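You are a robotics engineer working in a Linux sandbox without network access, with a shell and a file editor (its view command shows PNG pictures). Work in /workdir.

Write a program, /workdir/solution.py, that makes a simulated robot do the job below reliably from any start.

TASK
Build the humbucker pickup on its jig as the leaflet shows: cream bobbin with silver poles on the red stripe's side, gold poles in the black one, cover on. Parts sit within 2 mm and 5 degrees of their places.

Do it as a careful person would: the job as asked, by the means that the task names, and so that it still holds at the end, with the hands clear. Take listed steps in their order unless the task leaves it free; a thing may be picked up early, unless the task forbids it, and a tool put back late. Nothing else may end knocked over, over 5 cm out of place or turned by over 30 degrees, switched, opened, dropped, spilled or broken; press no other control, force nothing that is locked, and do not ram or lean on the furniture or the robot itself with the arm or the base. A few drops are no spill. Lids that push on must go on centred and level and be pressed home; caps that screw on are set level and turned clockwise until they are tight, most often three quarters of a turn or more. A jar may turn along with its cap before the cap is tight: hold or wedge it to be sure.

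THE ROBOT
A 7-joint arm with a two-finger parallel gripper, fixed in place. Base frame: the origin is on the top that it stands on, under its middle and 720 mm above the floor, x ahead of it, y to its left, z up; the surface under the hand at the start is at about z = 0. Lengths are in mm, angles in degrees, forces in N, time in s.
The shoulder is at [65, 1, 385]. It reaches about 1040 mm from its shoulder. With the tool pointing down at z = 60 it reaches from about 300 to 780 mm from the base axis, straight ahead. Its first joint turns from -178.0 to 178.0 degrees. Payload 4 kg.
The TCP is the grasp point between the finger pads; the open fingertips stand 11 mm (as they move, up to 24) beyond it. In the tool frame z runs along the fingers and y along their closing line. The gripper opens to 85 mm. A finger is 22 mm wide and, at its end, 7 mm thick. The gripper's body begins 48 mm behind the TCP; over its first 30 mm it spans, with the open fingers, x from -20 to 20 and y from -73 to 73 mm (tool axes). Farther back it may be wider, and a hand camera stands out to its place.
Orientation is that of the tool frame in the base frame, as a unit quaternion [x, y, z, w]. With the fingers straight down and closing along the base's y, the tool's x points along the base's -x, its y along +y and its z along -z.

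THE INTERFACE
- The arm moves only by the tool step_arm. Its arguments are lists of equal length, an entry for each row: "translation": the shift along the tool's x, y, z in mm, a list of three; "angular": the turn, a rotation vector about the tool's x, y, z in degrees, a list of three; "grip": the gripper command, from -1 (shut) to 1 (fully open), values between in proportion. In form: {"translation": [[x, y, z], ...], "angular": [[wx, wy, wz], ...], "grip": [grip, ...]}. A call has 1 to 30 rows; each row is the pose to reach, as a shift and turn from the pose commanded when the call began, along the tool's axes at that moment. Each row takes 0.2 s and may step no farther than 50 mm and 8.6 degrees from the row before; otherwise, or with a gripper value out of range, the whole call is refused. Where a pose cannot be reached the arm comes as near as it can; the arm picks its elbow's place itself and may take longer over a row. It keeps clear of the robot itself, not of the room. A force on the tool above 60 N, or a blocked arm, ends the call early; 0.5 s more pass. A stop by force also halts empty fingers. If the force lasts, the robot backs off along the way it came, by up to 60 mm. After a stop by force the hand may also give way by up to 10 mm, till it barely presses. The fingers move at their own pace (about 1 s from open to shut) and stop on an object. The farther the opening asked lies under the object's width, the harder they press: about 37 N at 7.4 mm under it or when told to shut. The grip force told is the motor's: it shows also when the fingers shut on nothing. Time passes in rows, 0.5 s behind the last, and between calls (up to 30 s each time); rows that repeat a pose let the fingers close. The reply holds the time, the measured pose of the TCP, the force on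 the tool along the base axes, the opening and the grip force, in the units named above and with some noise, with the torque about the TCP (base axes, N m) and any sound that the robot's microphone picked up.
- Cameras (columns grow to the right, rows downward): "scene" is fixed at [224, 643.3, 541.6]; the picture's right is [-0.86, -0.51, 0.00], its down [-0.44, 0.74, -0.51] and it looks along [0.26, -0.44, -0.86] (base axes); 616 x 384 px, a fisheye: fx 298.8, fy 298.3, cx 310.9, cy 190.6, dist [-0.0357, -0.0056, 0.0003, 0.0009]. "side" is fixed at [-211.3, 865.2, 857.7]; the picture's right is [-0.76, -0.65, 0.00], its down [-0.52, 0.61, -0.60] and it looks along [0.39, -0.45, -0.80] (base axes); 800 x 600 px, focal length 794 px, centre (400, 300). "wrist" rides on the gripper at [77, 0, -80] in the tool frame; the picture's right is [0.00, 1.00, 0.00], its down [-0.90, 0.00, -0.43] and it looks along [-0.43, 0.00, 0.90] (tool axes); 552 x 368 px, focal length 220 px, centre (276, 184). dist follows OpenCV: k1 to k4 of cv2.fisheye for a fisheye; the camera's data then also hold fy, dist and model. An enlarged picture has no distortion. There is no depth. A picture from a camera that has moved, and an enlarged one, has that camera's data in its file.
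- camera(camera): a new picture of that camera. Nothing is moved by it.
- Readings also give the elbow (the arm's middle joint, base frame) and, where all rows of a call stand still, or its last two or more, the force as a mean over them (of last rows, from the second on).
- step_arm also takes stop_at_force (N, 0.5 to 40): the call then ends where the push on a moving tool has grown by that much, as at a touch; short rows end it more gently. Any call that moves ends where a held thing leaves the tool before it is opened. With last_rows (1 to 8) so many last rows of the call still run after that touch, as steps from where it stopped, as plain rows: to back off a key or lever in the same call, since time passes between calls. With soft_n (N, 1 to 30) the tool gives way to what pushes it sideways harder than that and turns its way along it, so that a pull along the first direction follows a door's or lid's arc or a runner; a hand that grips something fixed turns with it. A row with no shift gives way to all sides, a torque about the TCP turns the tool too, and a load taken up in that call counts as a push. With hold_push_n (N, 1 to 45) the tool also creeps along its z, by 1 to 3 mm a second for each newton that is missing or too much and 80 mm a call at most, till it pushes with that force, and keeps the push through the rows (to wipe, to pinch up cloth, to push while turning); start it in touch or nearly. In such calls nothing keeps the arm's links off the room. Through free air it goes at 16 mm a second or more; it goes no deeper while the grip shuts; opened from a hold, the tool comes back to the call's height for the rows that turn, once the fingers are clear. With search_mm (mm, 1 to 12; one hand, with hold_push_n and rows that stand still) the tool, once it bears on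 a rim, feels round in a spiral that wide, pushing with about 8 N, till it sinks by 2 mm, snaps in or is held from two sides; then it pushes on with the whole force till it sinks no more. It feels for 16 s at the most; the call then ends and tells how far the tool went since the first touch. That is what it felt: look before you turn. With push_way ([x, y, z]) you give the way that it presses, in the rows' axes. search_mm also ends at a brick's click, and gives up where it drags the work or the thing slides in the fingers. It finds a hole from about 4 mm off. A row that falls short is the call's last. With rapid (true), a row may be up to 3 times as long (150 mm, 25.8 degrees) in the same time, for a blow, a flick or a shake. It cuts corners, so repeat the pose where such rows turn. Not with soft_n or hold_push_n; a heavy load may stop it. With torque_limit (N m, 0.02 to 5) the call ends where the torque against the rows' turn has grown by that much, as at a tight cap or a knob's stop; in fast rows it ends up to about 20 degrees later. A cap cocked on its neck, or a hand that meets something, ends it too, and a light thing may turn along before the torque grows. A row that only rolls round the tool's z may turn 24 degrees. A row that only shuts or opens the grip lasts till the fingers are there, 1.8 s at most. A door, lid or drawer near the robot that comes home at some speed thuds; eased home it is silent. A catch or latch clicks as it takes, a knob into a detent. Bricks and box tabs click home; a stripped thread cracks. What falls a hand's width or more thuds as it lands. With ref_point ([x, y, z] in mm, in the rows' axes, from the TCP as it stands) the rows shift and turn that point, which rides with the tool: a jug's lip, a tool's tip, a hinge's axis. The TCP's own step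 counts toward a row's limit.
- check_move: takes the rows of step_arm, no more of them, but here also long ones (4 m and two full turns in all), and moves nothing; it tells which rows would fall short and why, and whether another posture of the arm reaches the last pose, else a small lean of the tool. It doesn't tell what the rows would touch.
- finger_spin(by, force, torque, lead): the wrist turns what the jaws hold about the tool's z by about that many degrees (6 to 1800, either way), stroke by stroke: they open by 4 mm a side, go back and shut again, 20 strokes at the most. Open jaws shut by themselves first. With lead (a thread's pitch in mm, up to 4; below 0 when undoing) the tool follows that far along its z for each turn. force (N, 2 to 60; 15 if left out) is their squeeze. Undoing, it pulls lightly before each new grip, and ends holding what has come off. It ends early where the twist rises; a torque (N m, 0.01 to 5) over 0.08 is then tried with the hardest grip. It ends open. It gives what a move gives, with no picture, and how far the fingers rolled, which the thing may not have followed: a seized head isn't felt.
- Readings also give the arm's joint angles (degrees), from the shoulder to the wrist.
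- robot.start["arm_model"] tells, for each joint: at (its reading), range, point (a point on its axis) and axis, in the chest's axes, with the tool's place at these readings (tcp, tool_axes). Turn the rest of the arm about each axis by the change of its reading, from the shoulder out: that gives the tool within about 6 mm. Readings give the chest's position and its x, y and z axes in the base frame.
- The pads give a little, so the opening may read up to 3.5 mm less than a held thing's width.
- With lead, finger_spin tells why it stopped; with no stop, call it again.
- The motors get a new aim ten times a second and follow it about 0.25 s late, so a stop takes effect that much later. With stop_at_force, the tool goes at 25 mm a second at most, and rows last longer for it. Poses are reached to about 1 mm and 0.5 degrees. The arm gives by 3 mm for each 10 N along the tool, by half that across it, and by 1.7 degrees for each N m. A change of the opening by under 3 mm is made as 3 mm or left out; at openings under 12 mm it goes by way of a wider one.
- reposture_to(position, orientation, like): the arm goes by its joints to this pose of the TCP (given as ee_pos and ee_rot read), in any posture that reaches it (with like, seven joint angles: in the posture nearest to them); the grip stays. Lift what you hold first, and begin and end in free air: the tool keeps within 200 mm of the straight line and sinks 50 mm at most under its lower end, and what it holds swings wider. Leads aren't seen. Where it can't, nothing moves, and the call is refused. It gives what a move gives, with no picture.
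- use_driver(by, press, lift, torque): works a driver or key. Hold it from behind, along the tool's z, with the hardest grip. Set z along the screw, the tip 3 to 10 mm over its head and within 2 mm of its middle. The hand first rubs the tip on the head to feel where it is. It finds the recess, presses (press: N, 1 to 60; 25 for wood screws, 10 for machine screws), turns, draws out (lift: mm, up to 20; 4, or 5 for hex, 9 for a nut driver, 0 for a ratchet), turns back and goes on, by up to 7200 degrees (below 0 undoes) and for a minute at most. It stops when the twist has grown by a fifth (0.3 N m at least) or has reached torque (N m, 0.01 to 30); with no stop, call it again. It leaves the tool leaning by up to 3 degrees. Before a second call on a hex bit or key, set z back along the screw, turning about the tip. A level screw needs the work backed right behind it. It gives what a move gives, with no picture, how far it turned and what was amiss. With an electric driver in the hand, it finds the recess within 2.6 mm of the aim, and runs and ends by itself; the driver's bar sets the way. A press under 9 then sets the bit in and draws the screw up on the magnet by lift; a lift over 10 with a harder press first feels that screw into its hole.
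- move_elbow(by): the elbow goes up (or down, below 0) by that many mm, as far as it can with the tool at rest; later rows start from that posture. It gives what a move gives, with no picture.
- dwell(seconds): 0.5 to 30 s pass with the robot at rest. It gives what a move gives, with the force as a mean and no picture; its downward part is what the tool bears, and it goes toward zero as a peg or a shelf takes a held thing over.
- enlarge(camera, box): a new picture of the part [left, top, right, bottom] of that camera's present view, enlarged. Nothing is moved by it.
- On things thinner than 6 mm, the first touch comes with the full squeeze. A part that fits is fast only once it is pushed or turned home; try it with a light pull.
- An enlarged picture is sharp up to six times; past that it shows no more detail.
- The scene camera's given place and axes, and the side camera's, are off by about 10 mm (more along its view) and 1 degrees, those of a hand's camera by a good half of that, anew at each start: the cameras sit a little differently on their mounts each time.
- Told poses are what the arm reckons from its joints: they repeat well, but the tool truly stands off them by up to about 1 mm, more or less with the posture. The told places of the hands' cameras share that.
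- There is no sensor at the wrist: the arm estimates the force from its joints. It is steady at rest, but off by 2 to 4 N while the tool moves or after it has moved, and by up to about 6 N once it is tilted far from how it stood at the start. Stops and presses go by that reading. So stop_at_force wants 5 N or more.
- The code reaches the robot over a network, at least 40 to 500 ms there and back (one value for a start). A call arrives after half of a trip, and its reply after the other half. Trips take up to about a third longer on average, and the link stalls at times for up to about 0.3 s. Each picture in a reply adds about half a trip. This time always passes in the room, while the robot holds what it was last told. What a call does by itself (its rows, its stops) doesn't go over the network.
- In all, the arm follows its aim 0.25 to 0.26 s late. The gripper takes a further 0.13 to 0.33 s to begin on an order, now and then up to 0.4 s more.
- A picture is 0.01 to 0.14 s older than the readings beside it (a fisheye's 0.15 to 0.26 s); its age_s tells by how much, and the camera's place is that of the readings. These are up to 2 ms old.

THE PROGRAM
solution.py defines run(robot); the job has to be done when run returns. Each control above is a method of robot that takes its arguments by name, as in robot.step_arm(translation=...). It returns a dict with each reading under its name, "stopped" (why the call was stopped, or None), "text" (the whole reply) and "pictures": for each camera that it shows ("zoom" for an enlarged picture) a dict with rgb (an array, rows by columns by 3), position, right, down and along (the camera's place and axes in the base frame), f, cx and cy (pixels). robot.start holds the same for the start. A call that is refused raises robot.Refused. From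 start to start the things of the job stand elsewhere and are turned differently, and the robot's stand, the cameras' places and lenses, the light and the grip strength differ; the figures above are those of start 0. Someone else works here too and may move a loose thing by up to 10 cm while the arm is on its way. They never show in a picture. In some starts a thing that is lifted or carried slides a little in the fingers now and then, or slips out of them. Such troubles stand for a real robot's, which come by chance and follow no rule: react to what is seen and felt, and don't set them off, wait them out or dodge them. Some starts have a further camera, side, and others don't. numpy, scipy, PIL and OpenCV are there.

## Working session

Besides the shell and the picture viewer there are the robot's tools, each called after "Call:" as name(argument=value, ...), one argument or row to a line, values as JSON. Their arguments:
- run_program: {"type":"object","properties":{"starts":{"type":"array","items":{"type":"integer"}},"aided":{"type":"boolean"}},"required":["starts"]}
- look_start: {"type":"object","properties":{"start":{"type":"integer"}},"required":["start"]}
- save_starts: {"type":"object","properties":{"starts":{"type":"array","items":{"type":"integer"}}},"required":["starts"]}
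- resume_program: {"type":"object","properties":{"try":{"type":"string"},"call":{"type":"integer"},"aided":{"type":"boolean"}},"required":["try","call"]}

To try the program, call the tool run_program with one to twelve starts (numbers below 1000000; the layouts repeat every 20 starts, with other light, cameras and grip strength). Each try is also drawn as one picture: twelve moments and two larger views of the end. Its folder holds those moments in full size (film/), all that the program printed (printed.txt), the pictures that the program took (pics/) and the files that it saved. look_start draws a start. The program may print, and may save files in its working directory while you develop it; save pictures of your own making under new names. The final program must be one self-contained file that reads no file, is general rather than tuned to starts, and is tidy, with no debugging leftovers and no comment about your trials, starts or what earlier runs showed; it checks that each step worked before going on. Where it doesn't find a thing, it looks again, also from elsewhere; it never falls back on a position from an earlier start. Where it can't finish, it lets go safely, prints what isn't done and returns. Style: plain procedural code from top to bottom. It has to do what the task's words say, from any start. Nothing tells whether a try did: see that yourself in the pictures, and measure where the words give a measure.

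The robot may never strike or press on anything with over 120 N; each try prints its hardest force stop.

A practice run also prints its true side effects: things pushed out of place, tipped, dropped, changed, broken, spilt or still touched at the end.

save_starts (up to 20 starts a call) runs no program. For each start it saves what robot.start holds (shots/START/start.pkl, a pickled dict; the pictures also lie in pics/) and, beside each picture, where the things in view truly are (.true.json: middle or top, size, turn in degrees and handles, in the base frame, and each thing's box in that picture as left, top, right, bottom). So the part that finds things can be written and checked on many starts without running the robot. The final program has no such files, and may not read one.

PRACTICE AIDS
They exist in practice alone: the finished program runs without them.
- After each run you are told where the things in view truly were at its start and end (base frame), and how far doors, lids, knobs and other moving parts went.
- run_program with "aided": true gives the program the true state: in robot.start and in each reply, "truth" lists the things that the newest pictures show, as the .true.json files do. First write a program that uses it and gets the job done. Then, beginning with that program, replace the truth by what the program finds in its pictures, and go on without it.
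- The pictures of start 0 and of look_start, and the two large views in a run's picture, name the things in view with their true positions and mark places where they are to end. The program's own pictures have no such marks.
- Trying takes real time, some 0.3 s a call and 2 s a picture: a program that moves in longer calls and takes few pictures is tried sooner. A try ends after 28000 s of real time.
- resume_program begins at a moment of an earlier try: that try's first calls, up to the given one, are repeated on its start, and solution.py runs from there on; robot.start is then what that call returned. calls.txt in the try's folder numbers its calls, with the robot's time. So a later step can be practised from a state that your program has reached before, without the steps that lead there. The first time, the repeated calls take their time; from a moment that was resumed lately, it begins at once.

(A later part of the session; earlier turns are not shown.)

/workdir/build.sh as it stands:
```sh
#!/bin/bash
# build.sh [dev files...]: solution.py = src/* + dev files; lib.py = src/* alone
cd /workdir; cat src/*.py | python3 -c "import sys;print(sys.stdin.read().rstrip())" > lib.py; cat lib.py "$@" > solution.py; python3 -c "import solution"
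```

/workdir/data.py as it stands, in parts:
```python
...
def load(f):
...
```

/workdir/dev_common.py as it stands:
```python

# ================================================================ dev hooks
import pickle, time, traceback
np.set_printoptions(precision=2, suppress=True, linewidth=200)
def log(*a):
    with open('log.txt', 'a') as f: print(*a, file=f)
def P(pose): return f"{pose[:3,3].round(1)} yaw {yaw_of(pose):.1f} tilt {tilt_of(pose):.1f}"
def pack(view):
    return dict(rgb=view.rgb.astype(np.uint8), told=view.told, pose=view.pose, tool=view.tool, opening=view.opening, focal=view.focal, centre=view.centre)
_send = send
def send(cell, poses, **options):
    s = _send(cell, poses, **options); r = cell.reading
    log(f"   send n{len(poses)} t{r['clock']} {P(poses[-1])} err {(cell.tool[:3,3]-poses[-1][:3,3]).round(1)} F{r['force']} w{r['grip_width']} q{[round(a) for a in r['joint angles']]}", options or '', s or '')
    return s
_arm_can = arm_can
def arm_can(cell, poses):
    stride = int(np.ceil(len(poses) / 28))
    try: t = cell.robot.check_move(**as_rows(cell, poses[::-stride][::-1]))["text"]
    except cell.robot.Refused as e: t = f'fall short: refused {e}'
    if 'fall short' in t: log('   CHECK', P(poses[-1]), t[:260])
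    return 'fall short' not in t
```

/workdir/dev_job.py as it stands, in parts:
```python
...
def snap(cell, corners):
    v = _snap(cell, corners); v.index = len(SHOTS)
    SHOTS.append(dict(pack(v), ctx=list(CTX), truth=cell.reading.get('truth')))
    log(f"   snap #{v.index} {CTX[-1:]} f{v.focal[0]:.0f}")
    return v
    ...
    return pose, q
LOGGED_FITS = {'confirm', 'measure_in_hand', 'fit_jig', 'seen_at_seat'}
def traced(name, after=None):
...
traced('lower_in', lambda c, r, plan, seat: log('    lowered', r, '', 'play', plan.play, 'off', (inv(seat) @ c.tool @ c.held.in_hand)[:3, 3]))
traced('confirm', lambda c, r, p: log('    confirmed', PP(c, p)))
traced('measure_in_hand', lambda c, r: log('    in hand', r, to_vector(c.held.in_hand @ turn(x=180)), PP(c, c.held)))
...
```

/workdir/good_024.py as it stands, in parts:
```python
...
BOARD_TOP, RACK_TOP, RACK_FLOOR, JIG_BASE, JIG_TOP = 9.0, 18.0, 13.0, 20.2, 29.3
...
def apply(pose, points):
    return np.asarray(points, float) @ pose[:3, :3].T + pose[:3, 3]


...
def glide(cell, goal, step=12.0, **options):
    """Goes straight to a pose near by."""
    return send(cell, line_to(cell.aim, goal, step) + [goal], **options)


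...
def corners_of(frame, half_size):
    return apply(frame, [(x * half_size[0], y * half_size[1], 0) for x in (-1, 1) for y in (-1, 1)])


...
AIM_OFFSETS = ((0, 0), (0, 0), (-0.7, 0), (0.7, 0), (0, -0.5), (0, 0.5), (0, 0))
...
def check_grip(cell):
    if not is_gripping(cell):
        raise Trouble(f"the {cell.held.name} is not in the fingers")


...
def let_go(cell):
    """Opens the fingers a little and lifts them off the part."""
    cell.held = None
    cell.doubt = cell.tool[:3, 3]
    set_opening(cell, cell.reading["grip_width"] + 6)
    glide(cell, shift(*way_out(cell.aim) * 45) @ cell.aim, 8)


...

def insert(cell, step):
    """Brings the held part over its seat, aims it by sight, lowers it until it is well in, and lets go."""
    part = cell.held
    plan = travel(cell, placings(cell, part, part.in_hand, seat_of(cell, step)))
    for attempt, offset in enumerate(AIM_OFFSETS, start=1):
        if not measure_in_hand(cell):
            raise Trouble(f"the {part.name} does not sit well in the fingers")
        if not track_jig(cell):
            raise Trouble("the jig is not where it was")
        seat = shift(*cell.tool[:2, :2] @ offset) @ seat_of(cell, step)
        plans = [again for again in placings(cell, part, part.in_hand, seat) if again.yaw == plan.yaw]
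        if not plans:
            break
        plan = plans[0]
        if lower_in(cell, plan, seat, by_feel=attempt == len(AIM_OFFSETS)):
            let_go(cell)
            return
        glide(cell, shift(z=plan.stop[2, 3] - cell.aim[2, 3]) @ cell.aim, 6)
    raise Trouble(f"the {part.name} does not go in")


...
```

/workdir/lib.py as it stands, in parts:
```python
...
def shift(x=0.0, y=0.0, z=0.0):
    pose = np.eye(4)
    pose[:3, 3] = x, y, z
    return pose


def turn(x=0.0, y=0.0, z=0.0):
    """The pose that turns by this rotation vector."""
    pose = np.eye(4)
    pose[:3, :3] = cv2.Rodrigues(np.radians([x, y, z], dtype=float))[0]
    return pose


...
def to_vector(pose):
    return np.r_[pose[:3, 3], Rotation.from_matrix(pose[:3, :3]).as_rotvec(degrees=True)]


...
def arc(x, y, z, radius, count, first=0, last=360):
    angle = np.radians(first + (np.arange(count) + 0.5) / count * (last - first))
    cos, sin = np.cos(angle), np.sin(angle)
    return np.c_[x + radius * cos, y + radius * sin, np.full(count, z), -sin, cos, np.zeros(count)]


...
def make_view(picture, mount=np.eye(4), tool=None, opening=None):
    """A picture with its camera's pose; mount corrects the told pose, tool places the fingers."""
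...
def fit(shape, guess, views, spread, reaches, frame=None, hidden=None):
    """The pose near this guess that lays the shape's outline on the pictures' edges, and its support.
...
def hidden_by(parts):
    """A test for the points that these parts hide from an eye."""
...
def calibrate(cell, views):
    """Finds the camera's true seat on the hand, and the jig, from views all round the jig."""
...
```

Call:
run_program(
  starts=[501,503,504,505,506,507,509,512,513,515,518,519],
)

```text
start 501: the program ran to its end; ended at 664 s after 447 calls; force stops 0; side effects: none; picture: runs/025_start501/film.png
truly, at the start (base frame, mm): brass baseplate middle [541.0, 371.0, 25.0], turned 45.0 degrees; wound cream bobbin middle [562.0, 467.0, 16.0], turned 133.0 degrees; wound black bobbin middle [443.0, 433.0, 16.0], turned 166.0 degrees; silver pole piece middle [337.0, 8.0, 10.0], turned -150.0 degrees; silver pole piece middle [314.0, 78.0, 10.0], turned 106.0 degrees; silver pole piece middle [434.0, 233.0, 19.0], turned -113.0 degrees; silver pole piece middle [541.0, 255.0, 10.0], turned -24.0 degrees; gold pole piece middle [160.0, 189.0, 19.0], turned 27.0 degrees; gold pole piece middle [300.0, 230.0, 19.0], turned -81.0 degrees; gold pole piece middle [322.0, 134.0, 23.0], turned 45.0 degrees; gold pole piece middle [421.0, 198.0, 19.0], turned 179.0 degrees; black pickup cover middle [233.0, 279.0, 17.0], turned 65.0 degrees; pickup jig middle [389.0, 290.0, 24.0], turned 45.0 degrees; pickup parts board middle [382.0, 297.0, 9.0], turned 45.0 degrees
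truly, at the end (base frame, mm): brass baseplate middle [389.0, 289.0, 36.0], turned 45.0 degrees; wound cream bobbin middle [396.0, 282.0, 39.0], turned 45.0 degrees; wound black bobbin middle [381.0, 297.0, 39.0], turned 45.0 degrees; silver pole piece middle [376.0, 261.0, 42.0], turned -122.0 degrees; silver pole piece middle [403.0, 288.0, 42.0], turned -160.0 degrees; silver pole piece middle [417.0, 302.0, 42.0], turned 80.0 degrees; silver pole piece middle [390.0, 275.0, 42.0], turned 3.0 degrees; gold pole piece middle [374.0, 290.0, 42.0], turned 2.0 degrees; gold pole piece middle [388.0, 304.0, 42.0], turned -95.0 degrees; gold pole piece middle [361.0, 277.0, 42.0], turned -14.0 degrees; gold pole piece middle [401.0, 317.0, 42.0], turned -170.0 degrees; black pickup cover middle [388.0, 290.0, 41.0], turned 45.0 degrees; pickup jig middle [389.0, 290.0, 24.0], turned 45.0 degrees; pickup parts board middle [382.0, 297.0, 9.0], turned 45.0 degrees; pickup leaflet middle [171.0, 457.0, 133.0], turned 50.0 degrees; blue flannel middle [581.0, 693.0, 17.0], its own corners [[550.0, 621.0, 1.0], [652.0, 661.0, 2.0], [633.0, 778.0, 7.0], [472.0, 689.0, 3.0]], 30% lying open
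Trying again: the black bobbin is not in the fingers.
Trying again: a move was stopped: stopped in row 5: the held thing left the tool; the commanded pose is now the measured one.
The pickup is built.

start 503: the program ran to its end; ended at 554 s after 364 calls; force stops 0; side effects: none; picture: runs/025_start503/film.png
truly, at the start (base frame, mm): brass baseplate middle [80.0, 255.0, 25.0], turned -90.0 degrees; wound cream bobbin middle [165.0, 226.0, 16.0], turned 31.0 degrees; wound black bobbin middle [225.0, 487.0, 16.0], turned 93.0 degrees; silver pole piece middle [67.0, 649.0, 23.0], turned -90.0 degrees; silver pole piece middle [138.0, 645.0, 19.0], turned 169.0 degrees; silver pole piece middle [117.0, 515.0, 19.0], turned 119.0 degrees; silver pole piece middle [60.0, 408.0, 19.0], turned -40.0 degrees; gold pole piece middle [156.0, 529.0, 19.0], turned 75.0 degrees; gold pole piece middle [67.0, 613.0, 23.0], turned -90.0 degrees; gold pole piece middle [58.0, 499.0, 19.0], turned -61.0 degrees; gold pole piece middle [-16.0, 328.0, 10.0], turned -81.0 degrees; black pickup cover middle [195.0, 595.0, 17.0], turned -90.0 degrees; pickup leaflet middle [376.0, 362.0, 133.0], turned -93.0 degrees; pickup jig middle [130.0, 420.0, 24.0], turned -90.0 degrees; pickup parts board middle [140.0, 420.0, 9.0], turned -90.0 degrees
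truly, at the end (base frame, mm): brass baseplate middle [130.0, 420.0, 36.0], turned -90.0 degrees; wound cream bobbin middle [119.0, 420.0, 39.0], turned 90.0 degrees; wound black bobbin middle [141.0, 420.0, 39.0], turned 90.0 degrees; silver pole piece middle [119.0, 448.0, 42.0], turned 0.0 degrees; silver pole piece middle [119.0, 411.0, 42.0], turned 161.0 degrees; silver pole piece middle [119.0, 391.0, 42.0], turned 107.0 degrees; silver pole piece middle [119.0, 430.0, 42.0], turned -47.0 degrees; gold pole piece middle [141.0, 449.0, 42.0], turned 165.0 degrees; gold pole piece middle [141.0, 411.0, 42.0], turned -105.0 degrees; gold pole piece middle [141.0, 392.0, 42.0], turned -73.0 degrees; gold pole piece middle [141.0, 429.0, 42.0], turned -103.0 degrees; black pickup cover middle [129.0, 420.0, 41.0], turned -90.0 degrees; pickup jig middle [130.0, 420.0, 24.0], turned -90.0 degrees; pickup parts board middle [140.0, 420.0, 9.0], turned -90.0 degrees; pickup leaflet middle [376.0, 362.0, 133.0], turned -93.0 degrees
The pickup is built.

start 504: the program ran to its end; ended at 552 s after 358 calls; force stops 0; side effects: none; picture: runs/025_start504/film.png
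truly, at the start (base frame, mm): brass baseplate middle [272.0, 159.0, 25.0], turned -135.0 degrees; wound cream bobbin middle [359.0, 122.0, 16.0], turned -77.0 degrees; wound black bobbin middle [339.0, 16.0, 16.0], turned -19.0 degrees; silver pole piece middle [501.0, 469.0, 10.0], turned 49.0 degrees; silver pole piece middle [546.0, 392.0, 23.0], turned -135.0 degrees; silver pole piece middle [394.0, 346.0, 10.0], turned 66.0 degrees; silver pole piece middle [445.0, 396.0, 10.0], turned -126.0 degrees; gold pole piece middle [653.0, 354.0, 19.0], turned 8.0 degrees; gold pole piece middle [666.0, 375.0, 10.0], turned 31.0 degrees; gold pole piece middle [301.0, 236.0, 19.0], turned -142.0 degrees; gold pole piece middle [350.0, 308.0, 10.0], turned -114.0 degrees; black pickup cover middle [561.0, 301.0, 17.0], turned -3.0 degrees; pickup jig middle [424.0, 240.0, 24.0], turned -135.0 degrees; pickup parts board middle [431.0, 233.0, 9.0], turned -135.0 degrees
truly, at the end (base frame, mm): brass baseplate middle [424.0, 240.0, 36.0], turned -135.0 degrees; wound cream bobbin middle [416.0, 248.0, 39.0], turned 45.0 degrees; wound black bobbin middle [431.0, 232.0, 39.0], turned 45.0 degrees; silver pole piece middle [409.0, 241.0, 42.0], turned 28.0 degrees; silver pole piece middle [422.0, 255.0, 42.0], turned -134.0 degrees; silver pole piece middle [395.0, 228.0, 42.0], turned 60.0 degrees; silver pole piece middle [436.0, 268.0, 42.0], turned -26.0 degrees; gold pole piece middle [452.0, 252.0, 42.0], turned 95.0 degrees; gold pole piece middle [425.0, 226.0, 42.0], turned 28.0 degrees; gold pole piece middle [411.0, 212.0, 42.0], turned -147.0 degrees; gold pole piece middle [438.0, 239.0, 42.0], turned -121.0 degrees; black pickup cover middle [424.0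, 240.0, 41.0], turned 45.0 degrees; pickup jig middle [424.0, 241.0, 24.0], turned -135.0 degrees; pickup parts board middle [431.0, 233.0, 9.0], turned -135.0 degrees; pickup leaflet middle [632.0, 90.0, 133.0], turned -132.0 degrees
The pickup is built.

start 505: the program ran to its end; ended at 860 s after 505 calls; force stops 0; side effects: none; picture: runs/025_start505/film.png
truly, at the start (base frame, mm): brass baseplate middle [130.0, 305.0, 25.0], turned -90.0 degrees; wound cream bobbin middle [206.0, 245.0, 16.0], turned -98.0 degrees; wound black bobbin middle [303.0, 353.0, 11.0], turned -86.0 degrees; silver pole piece middle [22.0, 703.0, 10.0], turned -174.0 degrees; silver pole piece middle [241.0, 722.0, 19.0], turned -139.0 degrees; silver pole piece middle [186.0, 603.0, 19.0], turned -26.0 degrees; silver pole piece middle [114.0, 427.0, 19.0], turned -41.0 degrees; gold pole piece middle [199.0, 687.0, 19.0], turned 35.0 degrees; gold pole piece middle [64.0, 667.0, 5.0], turned 87.0 degrees; gold pole piece middle [65.0, 595.0, 5.0], turned 91.0 degrees; gold pole piece middle [94.0, 491.0, 19.0], turned 43.0 degrees; black pickup cover middle [271.0, 610.0, 17.0], turned -84.0 degrees; pickup jig middle [180.0, 470.0, 24.0], turned -90.0 degrees; pickup parts board middle [190.0, 470.0, 9.0], turned -90.0 degrees
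truly, at the end (base frame, mm): brass baseplate middle [181.0, 470.0, 36.0], turned -90.0 degrees; wound cream bobbin middle [170.0, 471.0, 39.0], turned -90.0 degrees; wound black bobbin middle [192.0, 471.0, 39.0], turned -90.0 degrees; silver pole piece middle [170.0, 461.0, 42.0], turned 160.0 degrees; silver pole piece middle [170.0, 442.0, 42.0], turned -137.0 degrees; silver pole piece middle [170.0, 499.0, 42.0], turned 71.0 degrees; silver pole piece middle [170.0, 480.0, 42.0], turned -49.0 degrees; gold pole piece middle [192.0, 499.0, 42.0], turned 136.0 degrees; gold pole piece middle [192.0, 442.0, 42.0], turned 103.0 degrees; gold pole piece middle [192.0, 461.0, 42.0], turned -17.0 degrees; gold pole piece middle [192.0, 480.0, 42.0], turned 26.0 degrees; black pickup cover middle [182.0, 470.0, 41.0], turned -90.0 degrees; pickup jig middle [180.0, 470.0, 24.0], turned -90.0 degrees; pickup parts board middle [190.0, 470.0, 9.0], turned -90.0 degrees; pickup leaflet middle [450.0, 491.0, 133.0], turned -92.0 degrees; blue flannel middle [330.0, 49.0, 17.0], its own corners [[300.0, 122.0, 1.0], [256.0, 22.0, 2.0], [353.0, -47.0, 7.0], [404.0, 129.0, 3.0]], 30% lying open
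Trying again: a move was stopped: stopped in row 20: the held thing left the tool; the commanded pose is now the measured one.
Trying again: the cover is not where it was seen.
The pickup is built.

start 506: the program ran to its end; ended at 540 s after 392 calls; force stops 0; side effects: none; picture: runs/025_start506/film.png
truly, at the start (base frame, mm): brass baseplate middle [305.0, -130.0, 25.0], turned 180.0 degrees; wound cream bobbin middle [305.0, -195.0, 16.0], turned 180.0 degrees; wound black bobbin middle [308.0, -275.0, 16.0], turned -33.0 degrees; silver pole piece middle [699.0, -117.0, 23.0], turned 180.0 degrees; silver pole piece middle [704.0, -241.0, 19.0], turned 41.0 degrees; silver pole piece middle [524.0, -96.0, 19.0], turned 83.0 degrees; silver pole piece middle [576.0, -185.0, 19.0], turned -67.0 degrees; gold pole piece middle [725.0, -269.0, 19.0], turned -90.0 degrees; gold pole piece middle [640.0, -96.0, 19.0], turned 49.0 degrees; gold pole piece middle [405.0, -99.0, 19.0], turned -76.0 degrees; gold pole piece middle [556.0, -109.0, 19.0], turned -14.0 degrees; black pickup cover middle [616.0, -295.0, 16.0], turned -171.0 degrees; pickup leaflet middle [470.0, -440.0, 133.0], turned 180.0 degrees; pickup jig middle [470.0, -180.0, 24.0], turned 180.0 degrees; pickup parts board middle [470.0, -190.0, 9.0], turned 180.0 degrees
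truly, at the end (base frame, mm): brass baseplate middle [470.0, -180.0, 36.0], turned -180.0 degrees; wound cream bobbin middle [470.0, -170.0, 39.0], turned -179.0 degrees; wound black bobbin middle [470.0, -192.0, 39.0], turned 0.0 degrees; silver pole piece middle [461.0, -170.0, 42.0], turned 166.0 degrees; silver pole piece middle [480.0, -169.0, 42.0], turned 46.0 degrees; silver pole piece middle [499.0, -169.0, 42.0], turned 163.0 degrees; silver pole piece middle [442.0, -170.0, 42.0], turned -79.0 degrees; gold pole piece middle [461.0, -192.0, 42.0], turned -89.0 degrees; gold pole piece middle [442.0, -192.0, 42.0], turned 41.0 degrees; gold pole piece middle [499.0, -191.0, 42.0], turned 15.0 degrees; gold pole piece middle [480.0, -191.0, 42.0], turned -27.0 degrees; black pickup cover middle [470.0, -181.0, 41.0], turned -180.0 degrees; pickup jig middle [470.0, -180.0, 24.0], turned 180.0 degrees; pickup parts board middle [470.0, -190.0, 9.0], turned 180.0 degrees; pickup leaflet middle [470.0, -440.0, 133.0], turned 180.0 degrees
The pickup is built.

start 507: the program ran to its end; ended at 627 s after 419 calls; force stops 0; side effects: none; picture: runs/025_start507/film.png
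truly, at the start (base frame, mm): brass baseplate middle [180.0, 305.0, 25.0], turned -90.0 degrees; wound cream bobbin middle [303.0, 212.0, 16.0], turned 165.0 degrees; wound black bobbin middle [336.0, 517.0, 16.0], turned 84.0 degrees; silver pole piece middle [118.0, 692.0, 5.0], turned 89.0 degrees; silver pole piece middle [238.0, 685.0, 19.0], turned -122.0 degrees; silver pole piece middle [107.0, 396.0, 10.0], turned -4.0 degrees; silver pole piece middle [158.0, 565.0, 19.0], turned -117.0 degrees; gold pole piece middle [251.0, 604.0, 19.0], turned -165.0 degrees; gold pole piece middle [246.0, 577.0, 19.0], turned -67.0 degrees; gold pole piece middle [129.0, 597.0, 10.0], turned -118.0 degrees; gold pole piece middle [92.0, 331.0, 10.0], turned 33.0 degrees; black pickup cover middle [295.0, 645.0, 17.0], turned -90.0 degrees; pickup leaflet middle [507.0, 487.0, 133.0], turned -86.0 degrees; pickup jig middle [230.0, 470.0, 24.0], turned -90.0 degrees; pickup parts board middle [240.0, 470.0, 9.0], turned -90.0 degrees; blue flannel middle [380.0, 49.0, 17.0], its own corners [[350.0, 122.0, 1.0], [306.0, 22.0, 2.0], [403.0, -47.0, 7.0], [454.0, 129.0, 3.0]], 30% lying open
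truly, at the end (base frame, mm): brass baseplate middle [230.0, 470.0, 36.0], turned -90.0 degrees; wound cream bobbin middle [220.0, 469.0, 39.0], turned -90.0 degrees; wound black bobbin middle [241.0, 470.0, 39.0], turned 91.0 degrees; silver pole piece middle [220.0, 441.0, 42.0], turned -136.0 degrees; silver pole piece middle [220.0, 498.0, 42.0], turned -126.0 degrees; silver pole piece middle [220.0, 479.0, 42.0], turned -13.0 degrees; silver pole piece middle [220.0, 460.0, 42.0], turned -108.0 degrees; gold pole piece middle [241.0, 460.0, 42.0], turned -168.0 degrees; gold pole piece middle [241.0, 479.0, 42.0], turned -79.0 degrees; gold pole piece middle [242.0, 441.0, 42.0], turned 163.0 degrees; gold pole piece middle [241.0, 498.0, 42.0], turned -47.0 degrees; black pickup cover middle [230.0, 470.0, 41.0], turned -90.0 degrees; pickup jig middle [230.0, 470.0, 24.0], turned -90.0 degrees; pickup parts board middle [240.0, 470.0, 9.0], turned -90.0 degrees; pickup leaflet middle [507.0, 487.0, 133.0], turned -86.0 degrees
The pickup is built.

start 509: the program ran to its end; ended at 805 s after 504 calls; force stops 0; side effects: none; picture: runs/025_start509/film.png
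truly, at the start (base frame, mm): brass baseplate middle [180.0, 255.0, 25.0], turned -90.0 degrees; wound cream bobbin middle [249.0, 215.0, 16.0], turned 95.0 degrees; wound black bobbin middle [349.0, 197.0, 13.0], turned 103.0 degrees; silver pole piece middle [120.0, 638.0, 10.0], turned 119.0 degrees; silver pole piece middle [209.0, 613.0, 23.0], turned -90.0 degrees; silver pole piece middle [114.0, 265.0, 10.0], turned -151.0 degrees; silver pole piece middle [91.0, 349.0, 10.0], turned -127.0 degrees; gold pole piece middle [236.0, 611.0, 19.0], turned 140.0 degrees; gold pole piece middle [277.0, 559.0, 19.0], turned 74.0 degrees; gold pole piece middle [121.0, 341.0, 10.0], turned 45.0 degrees; gold pole piece middle [119.0, 304.0, 10.0], turned 173.0 degrees; black pickup cover middle [319.0, 644.0, 17.0], turned 33.0 degrees; pickup jig middle [230.0, 420.0, 24.0], turned -90.0 degrees; pickup parts board middle [240.0, 420.0, 9.0], turned -90.0 degrees
truly, at the end (base frame, mm): brass baseplate middle [230.0, 420.0, 36.0], turned -90.0 degrees; wound cream bobbin middle [219.0, 421.0, 39.0], turned 90.0 degrees; wound black bobbin middle [241.0, 421.0, 39.0], turned 90.0 degrees; silver pole piece middle [219.0, 430.0, 42.0], turned 118.0 degrees; silver pole piece middle [219.0, 392.0, 42.0], turned -90.0 degrees; silver pole piece middle [219.0, 449.0, 42.0], turned -166.0 degrees; silver pole piece middle [220.0, 411.0, 42.0], turned -132.0 degrees; gold pole piece middle [241.0, 393.0, 42.0], turned 134.0 degrees; gold pole piece middle [241.0, 431.0, 42.0], turned 75.0 degrees; gold pole piece middle [241.0, 449.0, 42.0], turned -30.0 degrees; gold pole piece middle [241.0, 411.0, 42.0], turned 171.0 degrees; black pickup cover middle [230.0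, 420.0, 41.0], turned 90.0 degrees; pickup jig middle [230.0, 420.0, 24.0], turned -90.0 degrees; pickup parts board middle [240.0, 420.0, 9.0], turned -90.0 degrees; pickup leaflet middle [488.0, 368.0, 133.0], turned -91.0 degrees; blue flannel middle [380.0, -1.0, 17.0], its own corners [[350.0, 72.0, 1.0], [306.0, -28.0, 2.0], [403.0, -97.0, 7.0], [454.0, 79.0, 3.0]], 30% lying open
Trying again: no baseplate was found.
The pickup is built.

start 512: the program ran to its end; ended at 637 s after 397 calls; force stops 0; side effects: none; picture: runs/025_start512/film.png
truly, at the start (base frame, mm): brass baseplate middle [272.0, 159.0, 25.0], turned -135.0 degrees; wound cream bobbin middle [318.0, 113.0, 16.0], turned -135.0 degrees; wound black bobbin middle [339.0, 41.0, 16.0], turned -105.0 degrees; silver pole piece middle [542.0, 447.0, 23.0], turned -135.0 degrees; silver pole piece middle [547.0, 325.0, 19.0], turned -159.0 degrees; silver pole piece middle [256.0, 297.0, 10.0], turned 60.0 degrees; silver pole piece middle [366.0, 282.0, 19.0], turned -92.0 degrees; gold pole piece middle [686.0, 310.0, 5.0], turned -141.0 degrees; gold pole piece middle [516.0, 422.0, 23.0], turned -135.0 degrees; gold pole piece middle [271.0, 241.0, 10.0], turned -20.0 degrees; gold pole piece middle [413.0, 371.0, 10.0], turned -129.0 degrees; black pickup cover middle [584.0, 263.0, 17.0], turned -155.0 degrees; pickup jig middle [424.0, 240.0, 24.0], turned -135.0 degrees; pickup parts board middle [431.0, 233.0, 9.0], turned -135.0 degrees
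truly, at the end (base frame, mm): brass baseplate middle [425.0, 241.0, 36.0], turned -135.0 degrees; wound cream bobbin middle [417.0, 248.0, 39.0], turned -135.0 degrees; wound black bobbin middle [433.0, 233.0, 39.0], turned -135.0 degrees; silver pole piece middle [410.0, 242.0, 42.0], turned -135.0 degrees; silver pole piece middle [397.0, 228.0, 42.0], turned -144.0 degrees; silver pole piece middle [424.0, 255.0, 42.0], turned 44.0 degrees; silver pole piece middle [437.0, 268.0, 42.0], turned 1.0 degrees; gold pole piece middle [412.0, 212.0, 42.0], turned 31.0 degrees; gold pole piece middle [439.0, 240.0, 42.0], turned -151.0 degrees; gold pole piece middle [453.0, 253.0, 42.0], turned 64.0 degrees; gold pole piece middle [426.0, 227.0, 42.0], turned -154.0 degrees; black pickup cover middle [424.0, 240.0, 41.0], turned -135.0 degrees; pickup jig middle [424.0, 241.0, 24.0], turned -135.0 degrees; pickup parts board middle [431.0, 233.0, 9.0], turned -135.0 degrees; pickup leaflet middle [589.0, 26.0, 133.0], turned -131.0 degrees
The pickup is built.

start 513: the program ran to its end; ended at 682 s after 465 calls; force stops 0; side effects: none; picture: runs/025_start513/film.png
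truly, at the start (base frame, mm): brass baseplate middle [645.0, -120.0, 25.0], turned 0.0 degrees; wound cream bobbin middle [707.0, -3.0, 16.0], turned -31.0 degrees; wound black bobbin middle [601.0, 27.0, 16.0], turned -172.0 degrees; silver pole piece middle [257.0, -229.0, 10.0], turned 11.0 degrees; silver pole piece middle [274.0, -54.0, 19.0], turned 23.0 degrees; silver pole piece middle [323.0, -91.0, 23.0], turned 0.0 degrees; silver pole piece middle [631.0, -184.0, 10.0], turned -92.0 degrees; gold pole piece middle [251.0, -91.0, 23.0], turned 0.0 degrees; gold pole piece middle [224.0, 2.0, 19.0], turned -145.0 degrees; gold pole piece middle [392.0, -145.0, 19.0], turned -63.0 degrees; gold pole piece middle [473.0, -137.0, 19.0], turned 177.0 degrees; black pickup cover middle [305.0, -5.0, 17.0], turned 0.0 degrees; pickup leaflet middle [549.0, 177.0, 133.0], turned 0.0 degrees; pickup jig middle [480.0, -70.0, 24.0], turned 0.0 degrees; pickup parts board middle [480.0, -60.0, 9.0], turned 0.0 degrees
truly, at the end (base frame, mm): brass baseplate middle [480.0, -70.0, 36.0], turned 0.0 degrees; wound cream bobbin middle [479.0, -82.0, 39.0], turned 0.0 degrees; wound black bobbin middle [479.0, -60.0, 39.0], turned 180.0 degrees; silver pole piece middle [451.0, -81.0, 42.0], turned 134.0 degrees; silver pole piece middle [469.0, -81.0, 42.0], turned 11.0 degrees; silver pole piece middle [508.0, -82.0, 42.0], turned 167.0 degrees; silver pole piece middle [488.0, -82.0, 42.0], turned -95.0 degrees; gold pole piece middle [470.0, -60.0, 42.0], turned 17.0 degrees; gold pole piece middle [488.0, -59.0, 42.0], turned -173.0 degrees; gold pole piece middle [508.0, -60.0, 42.0], turned -43.0 degrees; gold pole piece middle [450.0, -59.0, 42.0],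 turned -73.0 degrees; black pickup cover middle [479.0, -71.0, 41.0], turned 0.0 degrees; pickup jig middle [480.0, -70.0, 24.0], turned 0.0 degrees; pickup parts board middle [480.0, -60.0, 9.0], turned 0.0 degrees; pickup leaflet middle [549.0, 177.0, 133.0], turned 0.0 degrees
Trying again: the silver pole is not where it was seen.
Trying again: a move was stopped: stopped in row 7: the held thing left the tool; the commanded pose is now the measured one.
Trying again: a move was stopped: stopped in row 3: the held thing left the tool; the commanded pose is now the measured one.
The pickup is built.

start 515: the program ran to its end; ended at 831 s after 517 calls; force stops 0; side effects: none; picture: runs/025_start515/film.png
truly, at the start (base frame, mm): brass baseplate middle [18.0, -272.0, 25.0], turned 135.0 degrees; wound cream bobbin middle [-127.0, -288.0, 16.0], turned 19.0 degrees; wound black bobbin middle [-76.0, -332.0, 16.0], turned -152.0 degrees; silver pole piece middle [340.0, -490.0, 10.0], turned -90.0 degrees; silver pole piece middle [312.0, -498.0, 9.0], turned -113.0 degrees; silver pole piece middle [122.0, -327.0, 19.0], turned 55.0 degrees; silver pole piece middle [20.0, -338.0, 19.0], turned -103.0 degrees; gold pole piece middle [276.0, -571.0, 23.0], turned 135.0 degrees; gold pole piece middle [244.0, -668.0, 5.0], turned 45.0 degrees; gold pole piece middle [150.0, -247.0, 10.0], turned -10.0 degrees; gold pole piece middle [131.0, -295.0, 10.0], turned 156.0 degrees; black pickup cover middle [76.0, -540.0, 17.0], turned -66.0 degrees; pickup jig middle [99.0, -424.0, 24.0], turned 135.0 degrees; pickup parts board middle [92.0, -431.0, 9.0], turned 135.0 degrees; pickup leaflet middle [-100.0, -602.0, 133.0], turned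 139.0 degrees
truly, at the end (base frame, mm): brass baseplate middle [99.0, -424.0, 36.0], turned 135.0 degrees; wound cream bobbin middle [107.0, -416.0, 39.0], turned 135.0 degrees; wound black bobbin middle [92.0, -432.0, 39.0], turned -45.0 degrees; silver pole piece middle [114.0, -423.0, 42.0], turned -105.0 degrees; silver pole piece middle [87.0, -396.0, 42.0], turned -179.0 degrees; silver pole piece middle [127.0, -436.0, 42.0], turned 153.0 degrees; silver pole piece middle [101.0, -409.0, 42.0], turned -90.0 degrees; gold pole piece middle [99.0, -438.0, 42.0], turned 120.0 degrees; gold pole piece middle [72.0, -412.0, 42.0], turned -3.0 degrees; gold pole piece middle [112.0, -452.0, 42.0], turned 90.0 degrees; gold pole piece middle [85.0, -425.0, 42.0], turned 155.0 degrees; black pickup cover middle [99.0, -424.0, 41.0], turned -45.0 degrees; pickup jig middle [99.0, -424.0, 24.0], turned 135.0 degrees; pickup parts board middle [92.0, -431.0, 9.0], turned 135.0 degrees; pickup leaflet middle [-100.0, -602.0, 133.0], turned 139.0 degrees
Trying again: the baseplate is not in the fingers.
Trying again: a move was stopped: stopped in row 11: the held thing left the tool; the commanded pose is now the measured one.
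Trying again: the baseplate is not in the fingers.
Trying again: a move was stopped: stopped in row 20: the held thing left the tool; the commanded pose is now the measured one.
The pickup is built.

start 518: the program ran to its end; ended at 711 s after 390 calls; force stops 0; side effects: none; picture: runs/025_start518/film.png
truly, at the start (base frame, mm): brass baseplate middle [180.0, 305.0, 25.0], turned -90.0 degrees; wound cream bobbin middle [305.0, 230.0, 16.0], turned -155.0 degrees; wound black bobbin middle [318.0, 320.0, 16.0], turned -3.0 degrees; silver pole piece middle [167.0, 699.0, 23.0], turned -90.0 degrees; silver pole piece middle [244.0, 620.0, 19.0], turned -90.0 degrees; silver pole piece middle [152.0, 430.0, 19.0], turned 60.0 degrees; silver pole piece middle [114.0, 355.0, 10.0], turned 34.0 degrees; gold pole piece middle [209.0, 699.0, 23.0], turned -90.0 degrees; gold pole piece middle [259.0, 591.0, 19.0], turned -128.0 degrees; gold pole piece middle [68.0, 386.0, 10.0], turned -176.0 degrees; gold pole piece middle [129.0, 479.0, 5.0], turned -89.0 degrees; black pickup cover middle [330.0, 585.0, 17.0], turned 2.0 degrees; pickup jig middle [230.0, 470.0, 24.0], turned -90.0 degrees; pickup leaflet middle [490.0, 455.0, 133.0], turned -90.0 degrees; pickup parts board middle [240.0, 470.0, 9.0], turned -90.0 degrees
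truly, at the end (base frame, mm): brass baseplate middle [230.0, 470.0, 36.0], turned -90.0 degrees; wound cream bobbin middle [218.0, 470.0, 39.0], turned -90.0 degrees; wound black bobbin middle [240.0, 470.0, 39.0], turned 90.0 degrees; silver pole piece middle [218.0, 442.0, 42.0], turned -105.0 degrees; silver pole piece middle [218.0, 480.0, 42.0], turned -88.0 degrees; silver pole piece middle [218.0, 499.0, 42.0], turned 150.0 degrees; silver pole piece middle [218.0, 461.0, 42.0], turned 15.0 degrees; gold pole piece middle [240.0, 499.0, 42.0], turned -1.0 degrees; gold pole piece middle [240.0, 480.0, 42.0], turned -136.0 degrees; gold pole piece middle [240.0, 461.0, 42.0], turned 163.0 degrees; gold pole piece middle [241.0, 442.0, 42.0], turned 107.0 degrees; black pickup cover middle [229.0, 470.0, 41.0], turned 90.0 degrees; pickup jig middle [230.0, 470.0, 24.0], turned -90.0 degrees; pickup parts board middle [240.0, 470.0, 9.0], turned -90.0 degrees; pickup leaflet middle [490.0, 455.0, 133.0], turned -90.0 degrees
The pickup is built.

start 519: the program ran to its end; ended at 715 s after 480 calls; force stops 0; side effects: none; picture: runs/025_start519/film.png
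truly, at the start (base frame, mm): brass baseplate middle [53.0, -237.0, 25.0], turned 135.0 degrees; wound cream bobbin middle [7.0, -283.0, 16.0], turned 135.0 degrees; wound black bobbin middle [-93.0, -322.0, 15.0], turned 163.0 degrees; silver pole piece middle [412.0, -440.0, 10.0], turned 151.0 degrees; silver pole piece middle [269.0, -531.0, 19.0], turned 111.0 degrees; silver pole piece middle [234.0, -336.0, 10.0], turned 8.0 degrees; silver pole piece middle [156.0, -267.0, 5.0], turned -41.0 degrees; gold pole piece middle [216.0, -540.0, 19.0], turned 70.0 degrees; gold pole piece middle [278.0, -607.0, 19.0], turned -94.0 degrees; gold pole piece middle [177.0, -238.0, 10.0], turned 96.0 degrees; gold pole piece middle [253.0, -366.0, 10.0], turned 93.0 degrees; black pickup cover middle [30.0, -439.0, 17.0], turned 160.0 degrees; pickup jig middle [134.0, -389.0, 24.0], turned 135.0 degrees; pickup parts board middle [127.0, -396.0, 9.0], turned 135.0 degrees
truly, at the end (base frame, mm): brass baseplate middle [135.0, -389.0, 36.0], turned 135.0 degrees; wound cream bobbin middle [143.0, -381.0, 39.0], turned 135.0 degrees; wound black bobbin middle [127.0, -397.0, 39.0], turned 135.0 degrees; silver pole piece middle [123.0, -361.0, 42.0], turned -59.0 degrees; silver pole piece middle [163.0, -402.0, 42.0], turned -152.0 degrees; silver pole piece middle [150.0, -388.0, 42.0], turned -4.0 degrees; silver pole piece middle [136.0, -375.0, 42.0], turned 90.0 degrees; gold pole piece middle [121.0, -390.0, 42.0], turned 63.0 degrees; gold pole piece middle [107.0, -377.0, 42.0], turned -118.0 degrees; gold pole piece middle [134.0, -404.0, 42.0], turned 95.0 degrees; gold pole piece middle [148.0, -417.0, 42.0], turned -178.0 degrees; black pickup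 cover middle [134.0, -389.0, 41.0], turned 135.0 degrees; pickup jig middle [134.0, -389.0, 24.0], turned 135.0 degrees; pickup parts board middle [127.0, -396.0, 9.0], turned 135.0 degrees; pickup leaflet middle [-76.0, -562.0, 133.0], turned 133.0 degrees; blue flannel middle [-269.0, -197.0, 17.0], its own corners [[-197.0, -228.0, 1.0], [-237.0, -126.0, 2.0], [-354.0, -145.0, 7.0], [-265.0, -306.0, 3.0]], 30% lying open
Trying again: a move was stopped: stopped in row 8: the held thing left the tool; the commanded pose is now the measured one.
The pickup is built.
```

```bash
cd /workdir; cat runs/025_start505/pics/$(ls runs/025_start505/pics | grep json | tail -1); cat > t20.py <<'E'
# end offsets against the jig alone, from the pictures of a clean run
import sys,glob,json,numpy as np,cv2
import lib as L
from PIL import Image
from types import SimpleNamespace as NS
from numpy.linalg import inv,norm
np.set_printoptions(precision=1,suppress=True,linewidth=200,floatmode='fixed')
_o=L.outline
L.outline=lambda s,e: L.arc(0,0,0,4.05,32) if s=='ring' else _o(s,e)
def view(f,mount=np.eye(4)):
    j=json.load(open(f[:-4]+'.json')); j=j.get('camera',j) if isinstance(j.get('camera'),dict) else j
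    v=L.make_view(dict(j,rgb=np.array(Image.open(f).convert('RGB'))),mount,opening=85.0); v.tool=v.told@inv(L.TOLD_MOUNT); return v
JIG={0:(180,470,-90),1:(389,290,45),2:(99,-424,135),3:(130,420,-90),4:(424,240,-135),5:(180,470,-90),6:(470,-180,180),7:(230,470,-90),8:(460,134,-135),9:(230,420,-90),10:(420,-180,180),11:(230,420,-90),12:(424,240,-135),13:(480,-70,0),14:(205,-389,135),15:(99,-424,135),16:(180,470,-90),17:(480,-70,0),18:(230,470,-90),19:(134,-389,135)}
for r in sorted(g for p in sys.argv[1:] for g in glob.glob(f'runs/{p}*')):
    fs=sorted(glob.glob(r+'/pics/*_zoom.png')); x,y,a=JIG[int(r.split('start')[1])%20]
    cell=NS(mount=np.eye(4),jig=L.shift(x,y)@L.turn(z=a))
    try: L.calibrate(cell,[view(f) for f in fs[:7]])
    except L.Trouble as e: print(r,'no calibration',e); continue
    vs=[view(f,cell.mount) for f in fs[-2:]]
    built=[NS(shape='cover',pose=cell.jig@L.shift(z=48.6)),NS(shape='plate',pose=cell.jig@L.shift(z=32.4))]
    jig,q=L.fit('jig',cell.jig,vs,(1,1,1.5,.7,.7,.5),(2,1.5,1,.7,.5),hidden=L.hidden_by(built))
    cov,qc=L.fit('cover',jig@L.shift(z=48.6),vs,(1.5,1.5,1,1,1,1),(2,1.5,1,.7,.5))
    o=L.to_vector(inv(jig)@cov)
    P=np.array([(inv(jig)@L.fit('ring',jig@L.shift(x+o[0]/2,y+o[1]/2,51.5),vs,(.7,.7,.4,0,0,0),(1.2,1,.7,.5,.4))[0])[:2,3]-(x,y) for y in(-11,11) for x in L.HOLES_X])
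    print(r[5:],f'q{q:.2f} {qc:.2f} cover',o[:2],f'{norm(o[:2]):.1f} yaw {o[5]:.1f} poles mean',P[:4].mean(0),P[4:].mean(0),f'worst {norm(P,axis=1).max():.1f}')
E
python3 t20.py 025 023
```

```text
{"position": [211.4, 392.7, 204.9], "right": [0.0028, -1.0, -0.001], "down": [-0.9021, -0.003, 0.4316], "along": [-0.4316, -0.0004, -0.9021], "f": 460.1, "cx": 526.5, "cy": 327.9, "age_s": 0.023}023_start400 q0.94 0.80 cover [0.3 0.1] 0.3 yaw 0.2 poles mean [0.7 0.6] [0.6 0.2] worst 1.2
023_start401 q0.95 0.68 cover [-0.3 -0.2] 0.4 yaw -0.2 poles mean [0.1 0.4] [0.1 0.2] worst 0.7
023_start402 q0.94 0.78 cover [ 0.3 -0.2] 0.3 yaw 0.1 poles mean [-0.2  0.3] [ 0.0 -0.3] worst 0.5
023_start403 q0.93 0.76 cover [-1.0  0.1] 1.0 yaw 0.1 poles mean [-0.7 -0.1] [-0.7  0.2] worst 1.2
023_start404 q0.96 0.75 cover [-0.1  0.4] 0.4 yaw -0.1 poles mean [ 0.1 -0.2] [0.2 0.0] worst 0.5
023_start405 q0.94 0.78 cover [-0.1 -0.1] 0.1 yaw 0.3 poles mean [0.6 0.4] [0.5 0.3] worst 0.8
023_start406 q0.94 0.73 cover [-0.3 -0.2] 0.4 yaw 0.0 poles mean [-0.6 -0.0] [-0.8 -0.1] worst 1.1
023_start407 q0.91 0.79 cover [1.4 0.6] 1.5 yaw 0.2 poles mean [1.5 0.6] [1.3 0.5] worst 1.9
023_start408 q0.91 0.73 cover [ 0.8 -0.2] 0.8 yaw 0.6 poles mean [ 0.9 -0.2] [0.4 0.2] worst 1.3
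023_start409 q0.94 0.78 cover [-0.1  0.6] 0.6 yaw -0.4 poles mean [-0.4  1.0] [-0.4  0.7] worst 1.2
023_start410 q0.94 0.72 cover [-0.3 -0.3] 0.4 yaw 0.0 poles mean [-0.5 -0.3] [-0.5 -0.4] worst 1.1
023_start411 q0.93 0.73 cover [ 0.6 -0.1] 0.6 yaw 0.2 poles mean [ 0.4 -0.6] [ 0.1 -0.1] worst 0.9
025_start501 q0.94 0.75 cover [-1.0  0.7] 1.3 yaw -0.3 poles mean [-1.0  0.0] [-1.0  0.5] worst 1.3
025_start503 q0.94 0.75 cover [-0.1 -0.4] 0.4 yaw -0.3 poles mean [-0.6 -0.2] [-0.5 -0.0] worst 0.8
025_start504 q0.96 0.79 cover [0.4 0.2] 0.5 yaw 0.3 poles mean [ 0.7 -0.2] [0.5 0.1] worst 0.9
025_start505 q0.94 0.74 cover [-0.4  1.4] 1.4 yaw -0.1 poles mean [-0.8  1.1] [-0.7  1.1] worst 1.7
025_start506 q0.92 0.76 cover [0.4 1.1] 1.2 yaw 0.1 poles mean [0.4 0.5] [0.2 0.5] worst 1.0
025_start507 q0.96 0.75 cover [-0.2  0.4] 0.5 yaw 0.2 poles mean [0.6 0.8] [0.2 0.3] worst 1.0
025_start509 q0.93 0.81 cover [-0.9 -0.1] 0.9 yaw -0.1 poles mean [-1.4  0.3] [-1.1  0.0] worst 1.6
025_start512 q0.94 0.72 cover [-0.3  0.4] 0.5 yaw 0.0 poles mean [-0.9  0.3] [-0.5  0.2] worst 1.0
025_start513 q0.95 0.74 cover [-0.9 -0.8] 1.2 yaw 0.2 poles mean [-1.0 -0.7] [-0.9 -0.8] worst 1.5
025_start515 q0.88 0.78 cover [1.3 0.1] 1.3 yaw 0.5 poles mean [ 1.1 -0.4] [ 1.0 -0.4] worst 1.4
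025_start518 q0.95 0.78 cover [ 0.3 -0.4] 0.4 yaw 0.1 poles mean [-0.3 -0.5] [-0.3 -0.3] worst 0.7
025_start519 q0.93 0.75 cover [1.0 0.4] 1.1 yaw 0.2 poles mean [ 0.3 -0.2] [0.1 0.1] worst 0.7
```

```bash
cd /workdir && grep -ln "def insert" src/*; grep -ln "def fit_jig" src/*; python3 - <<'E'
import glob
def sub(a,b):
    hit=[p for p in glob.glob('src/*.py') if a in open(p).read()]
    assert len(hit)==1,(a,hit); s=open(hit[0]).read(); assert s.count(a)==1; open(hit[0],'w').write(s.replace(a,b))
sub('''def insert(cell, step):
''','''def off_centre(cell, place):
    """How far the held part, which is on its seat, stands from its place on the jig; zero if unclear."""
    part = cell.held
    part.pose = cell.tool @ part.in_hand
    views, reaches = [snap(cell, corners_of(cell.jig @ shift(z=JIG_BASE), (82, 52)))], (2, 1.5, 1, 0.7, 0.5)
    jig, jig_quality = fit("jig", cell.jig, views, (1, 1, 1.5, 0.7, 0.7, 0.5), reaches,
                           hidden=hidden_by(cell.built + [part]))
    pose, quality = fit(part.shape, jig @ shift(*place), views, (1.5, 1.5, 0, 0, 0, 1), reaches)
    return (pose[:2, 3] - apply(jig, place)[:2]) * (min(jig_quality, quality) > 0.45)


def centre_stack(cell, step):
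    """The parts' play on each other adds up, so the held cover draws them all to the jig's middle."""
    for _ in range(3):
        off = off_centre(cell, step.place)
        if not 0.6 < norm(off) < 2.5:
            return
        glide(cell, shift(*-off, 4) @ cell.aim, 2)
        check_grip(cell)
        glide(cell, shift(z=-7) @ cell.aim, 1.2, stop_at_force=8)
        check_grip(cell)


def insert(cell, step):
''')
sub('''attempt == len(AIM_OFFSETS)):
            let_go(cell)
''','''attempt == len(AIM_OFFSETS)):
            if part.shape == "cover":
                centre_stack(cell, step)
            let_go(cell)
''')
s=open('dev_job.py').read()
s=s.replace("'fit_jig', 'seen_at_seat'}","'fit_jig', 'seen_at_seat', 'off_centre'}").replace("traced('confirm'","traced('off_centre', lambda c, r, *_: log('    off centre', c.jig[:2, :2].T @ r, 'tool', P(c.tool)))\ntraced('confirm'")
open('dev_job.py','w').write(s)
E
./build.sh dev_common.py dev_job.py
```

```text
src/9_job.py
src/9_job.py
```

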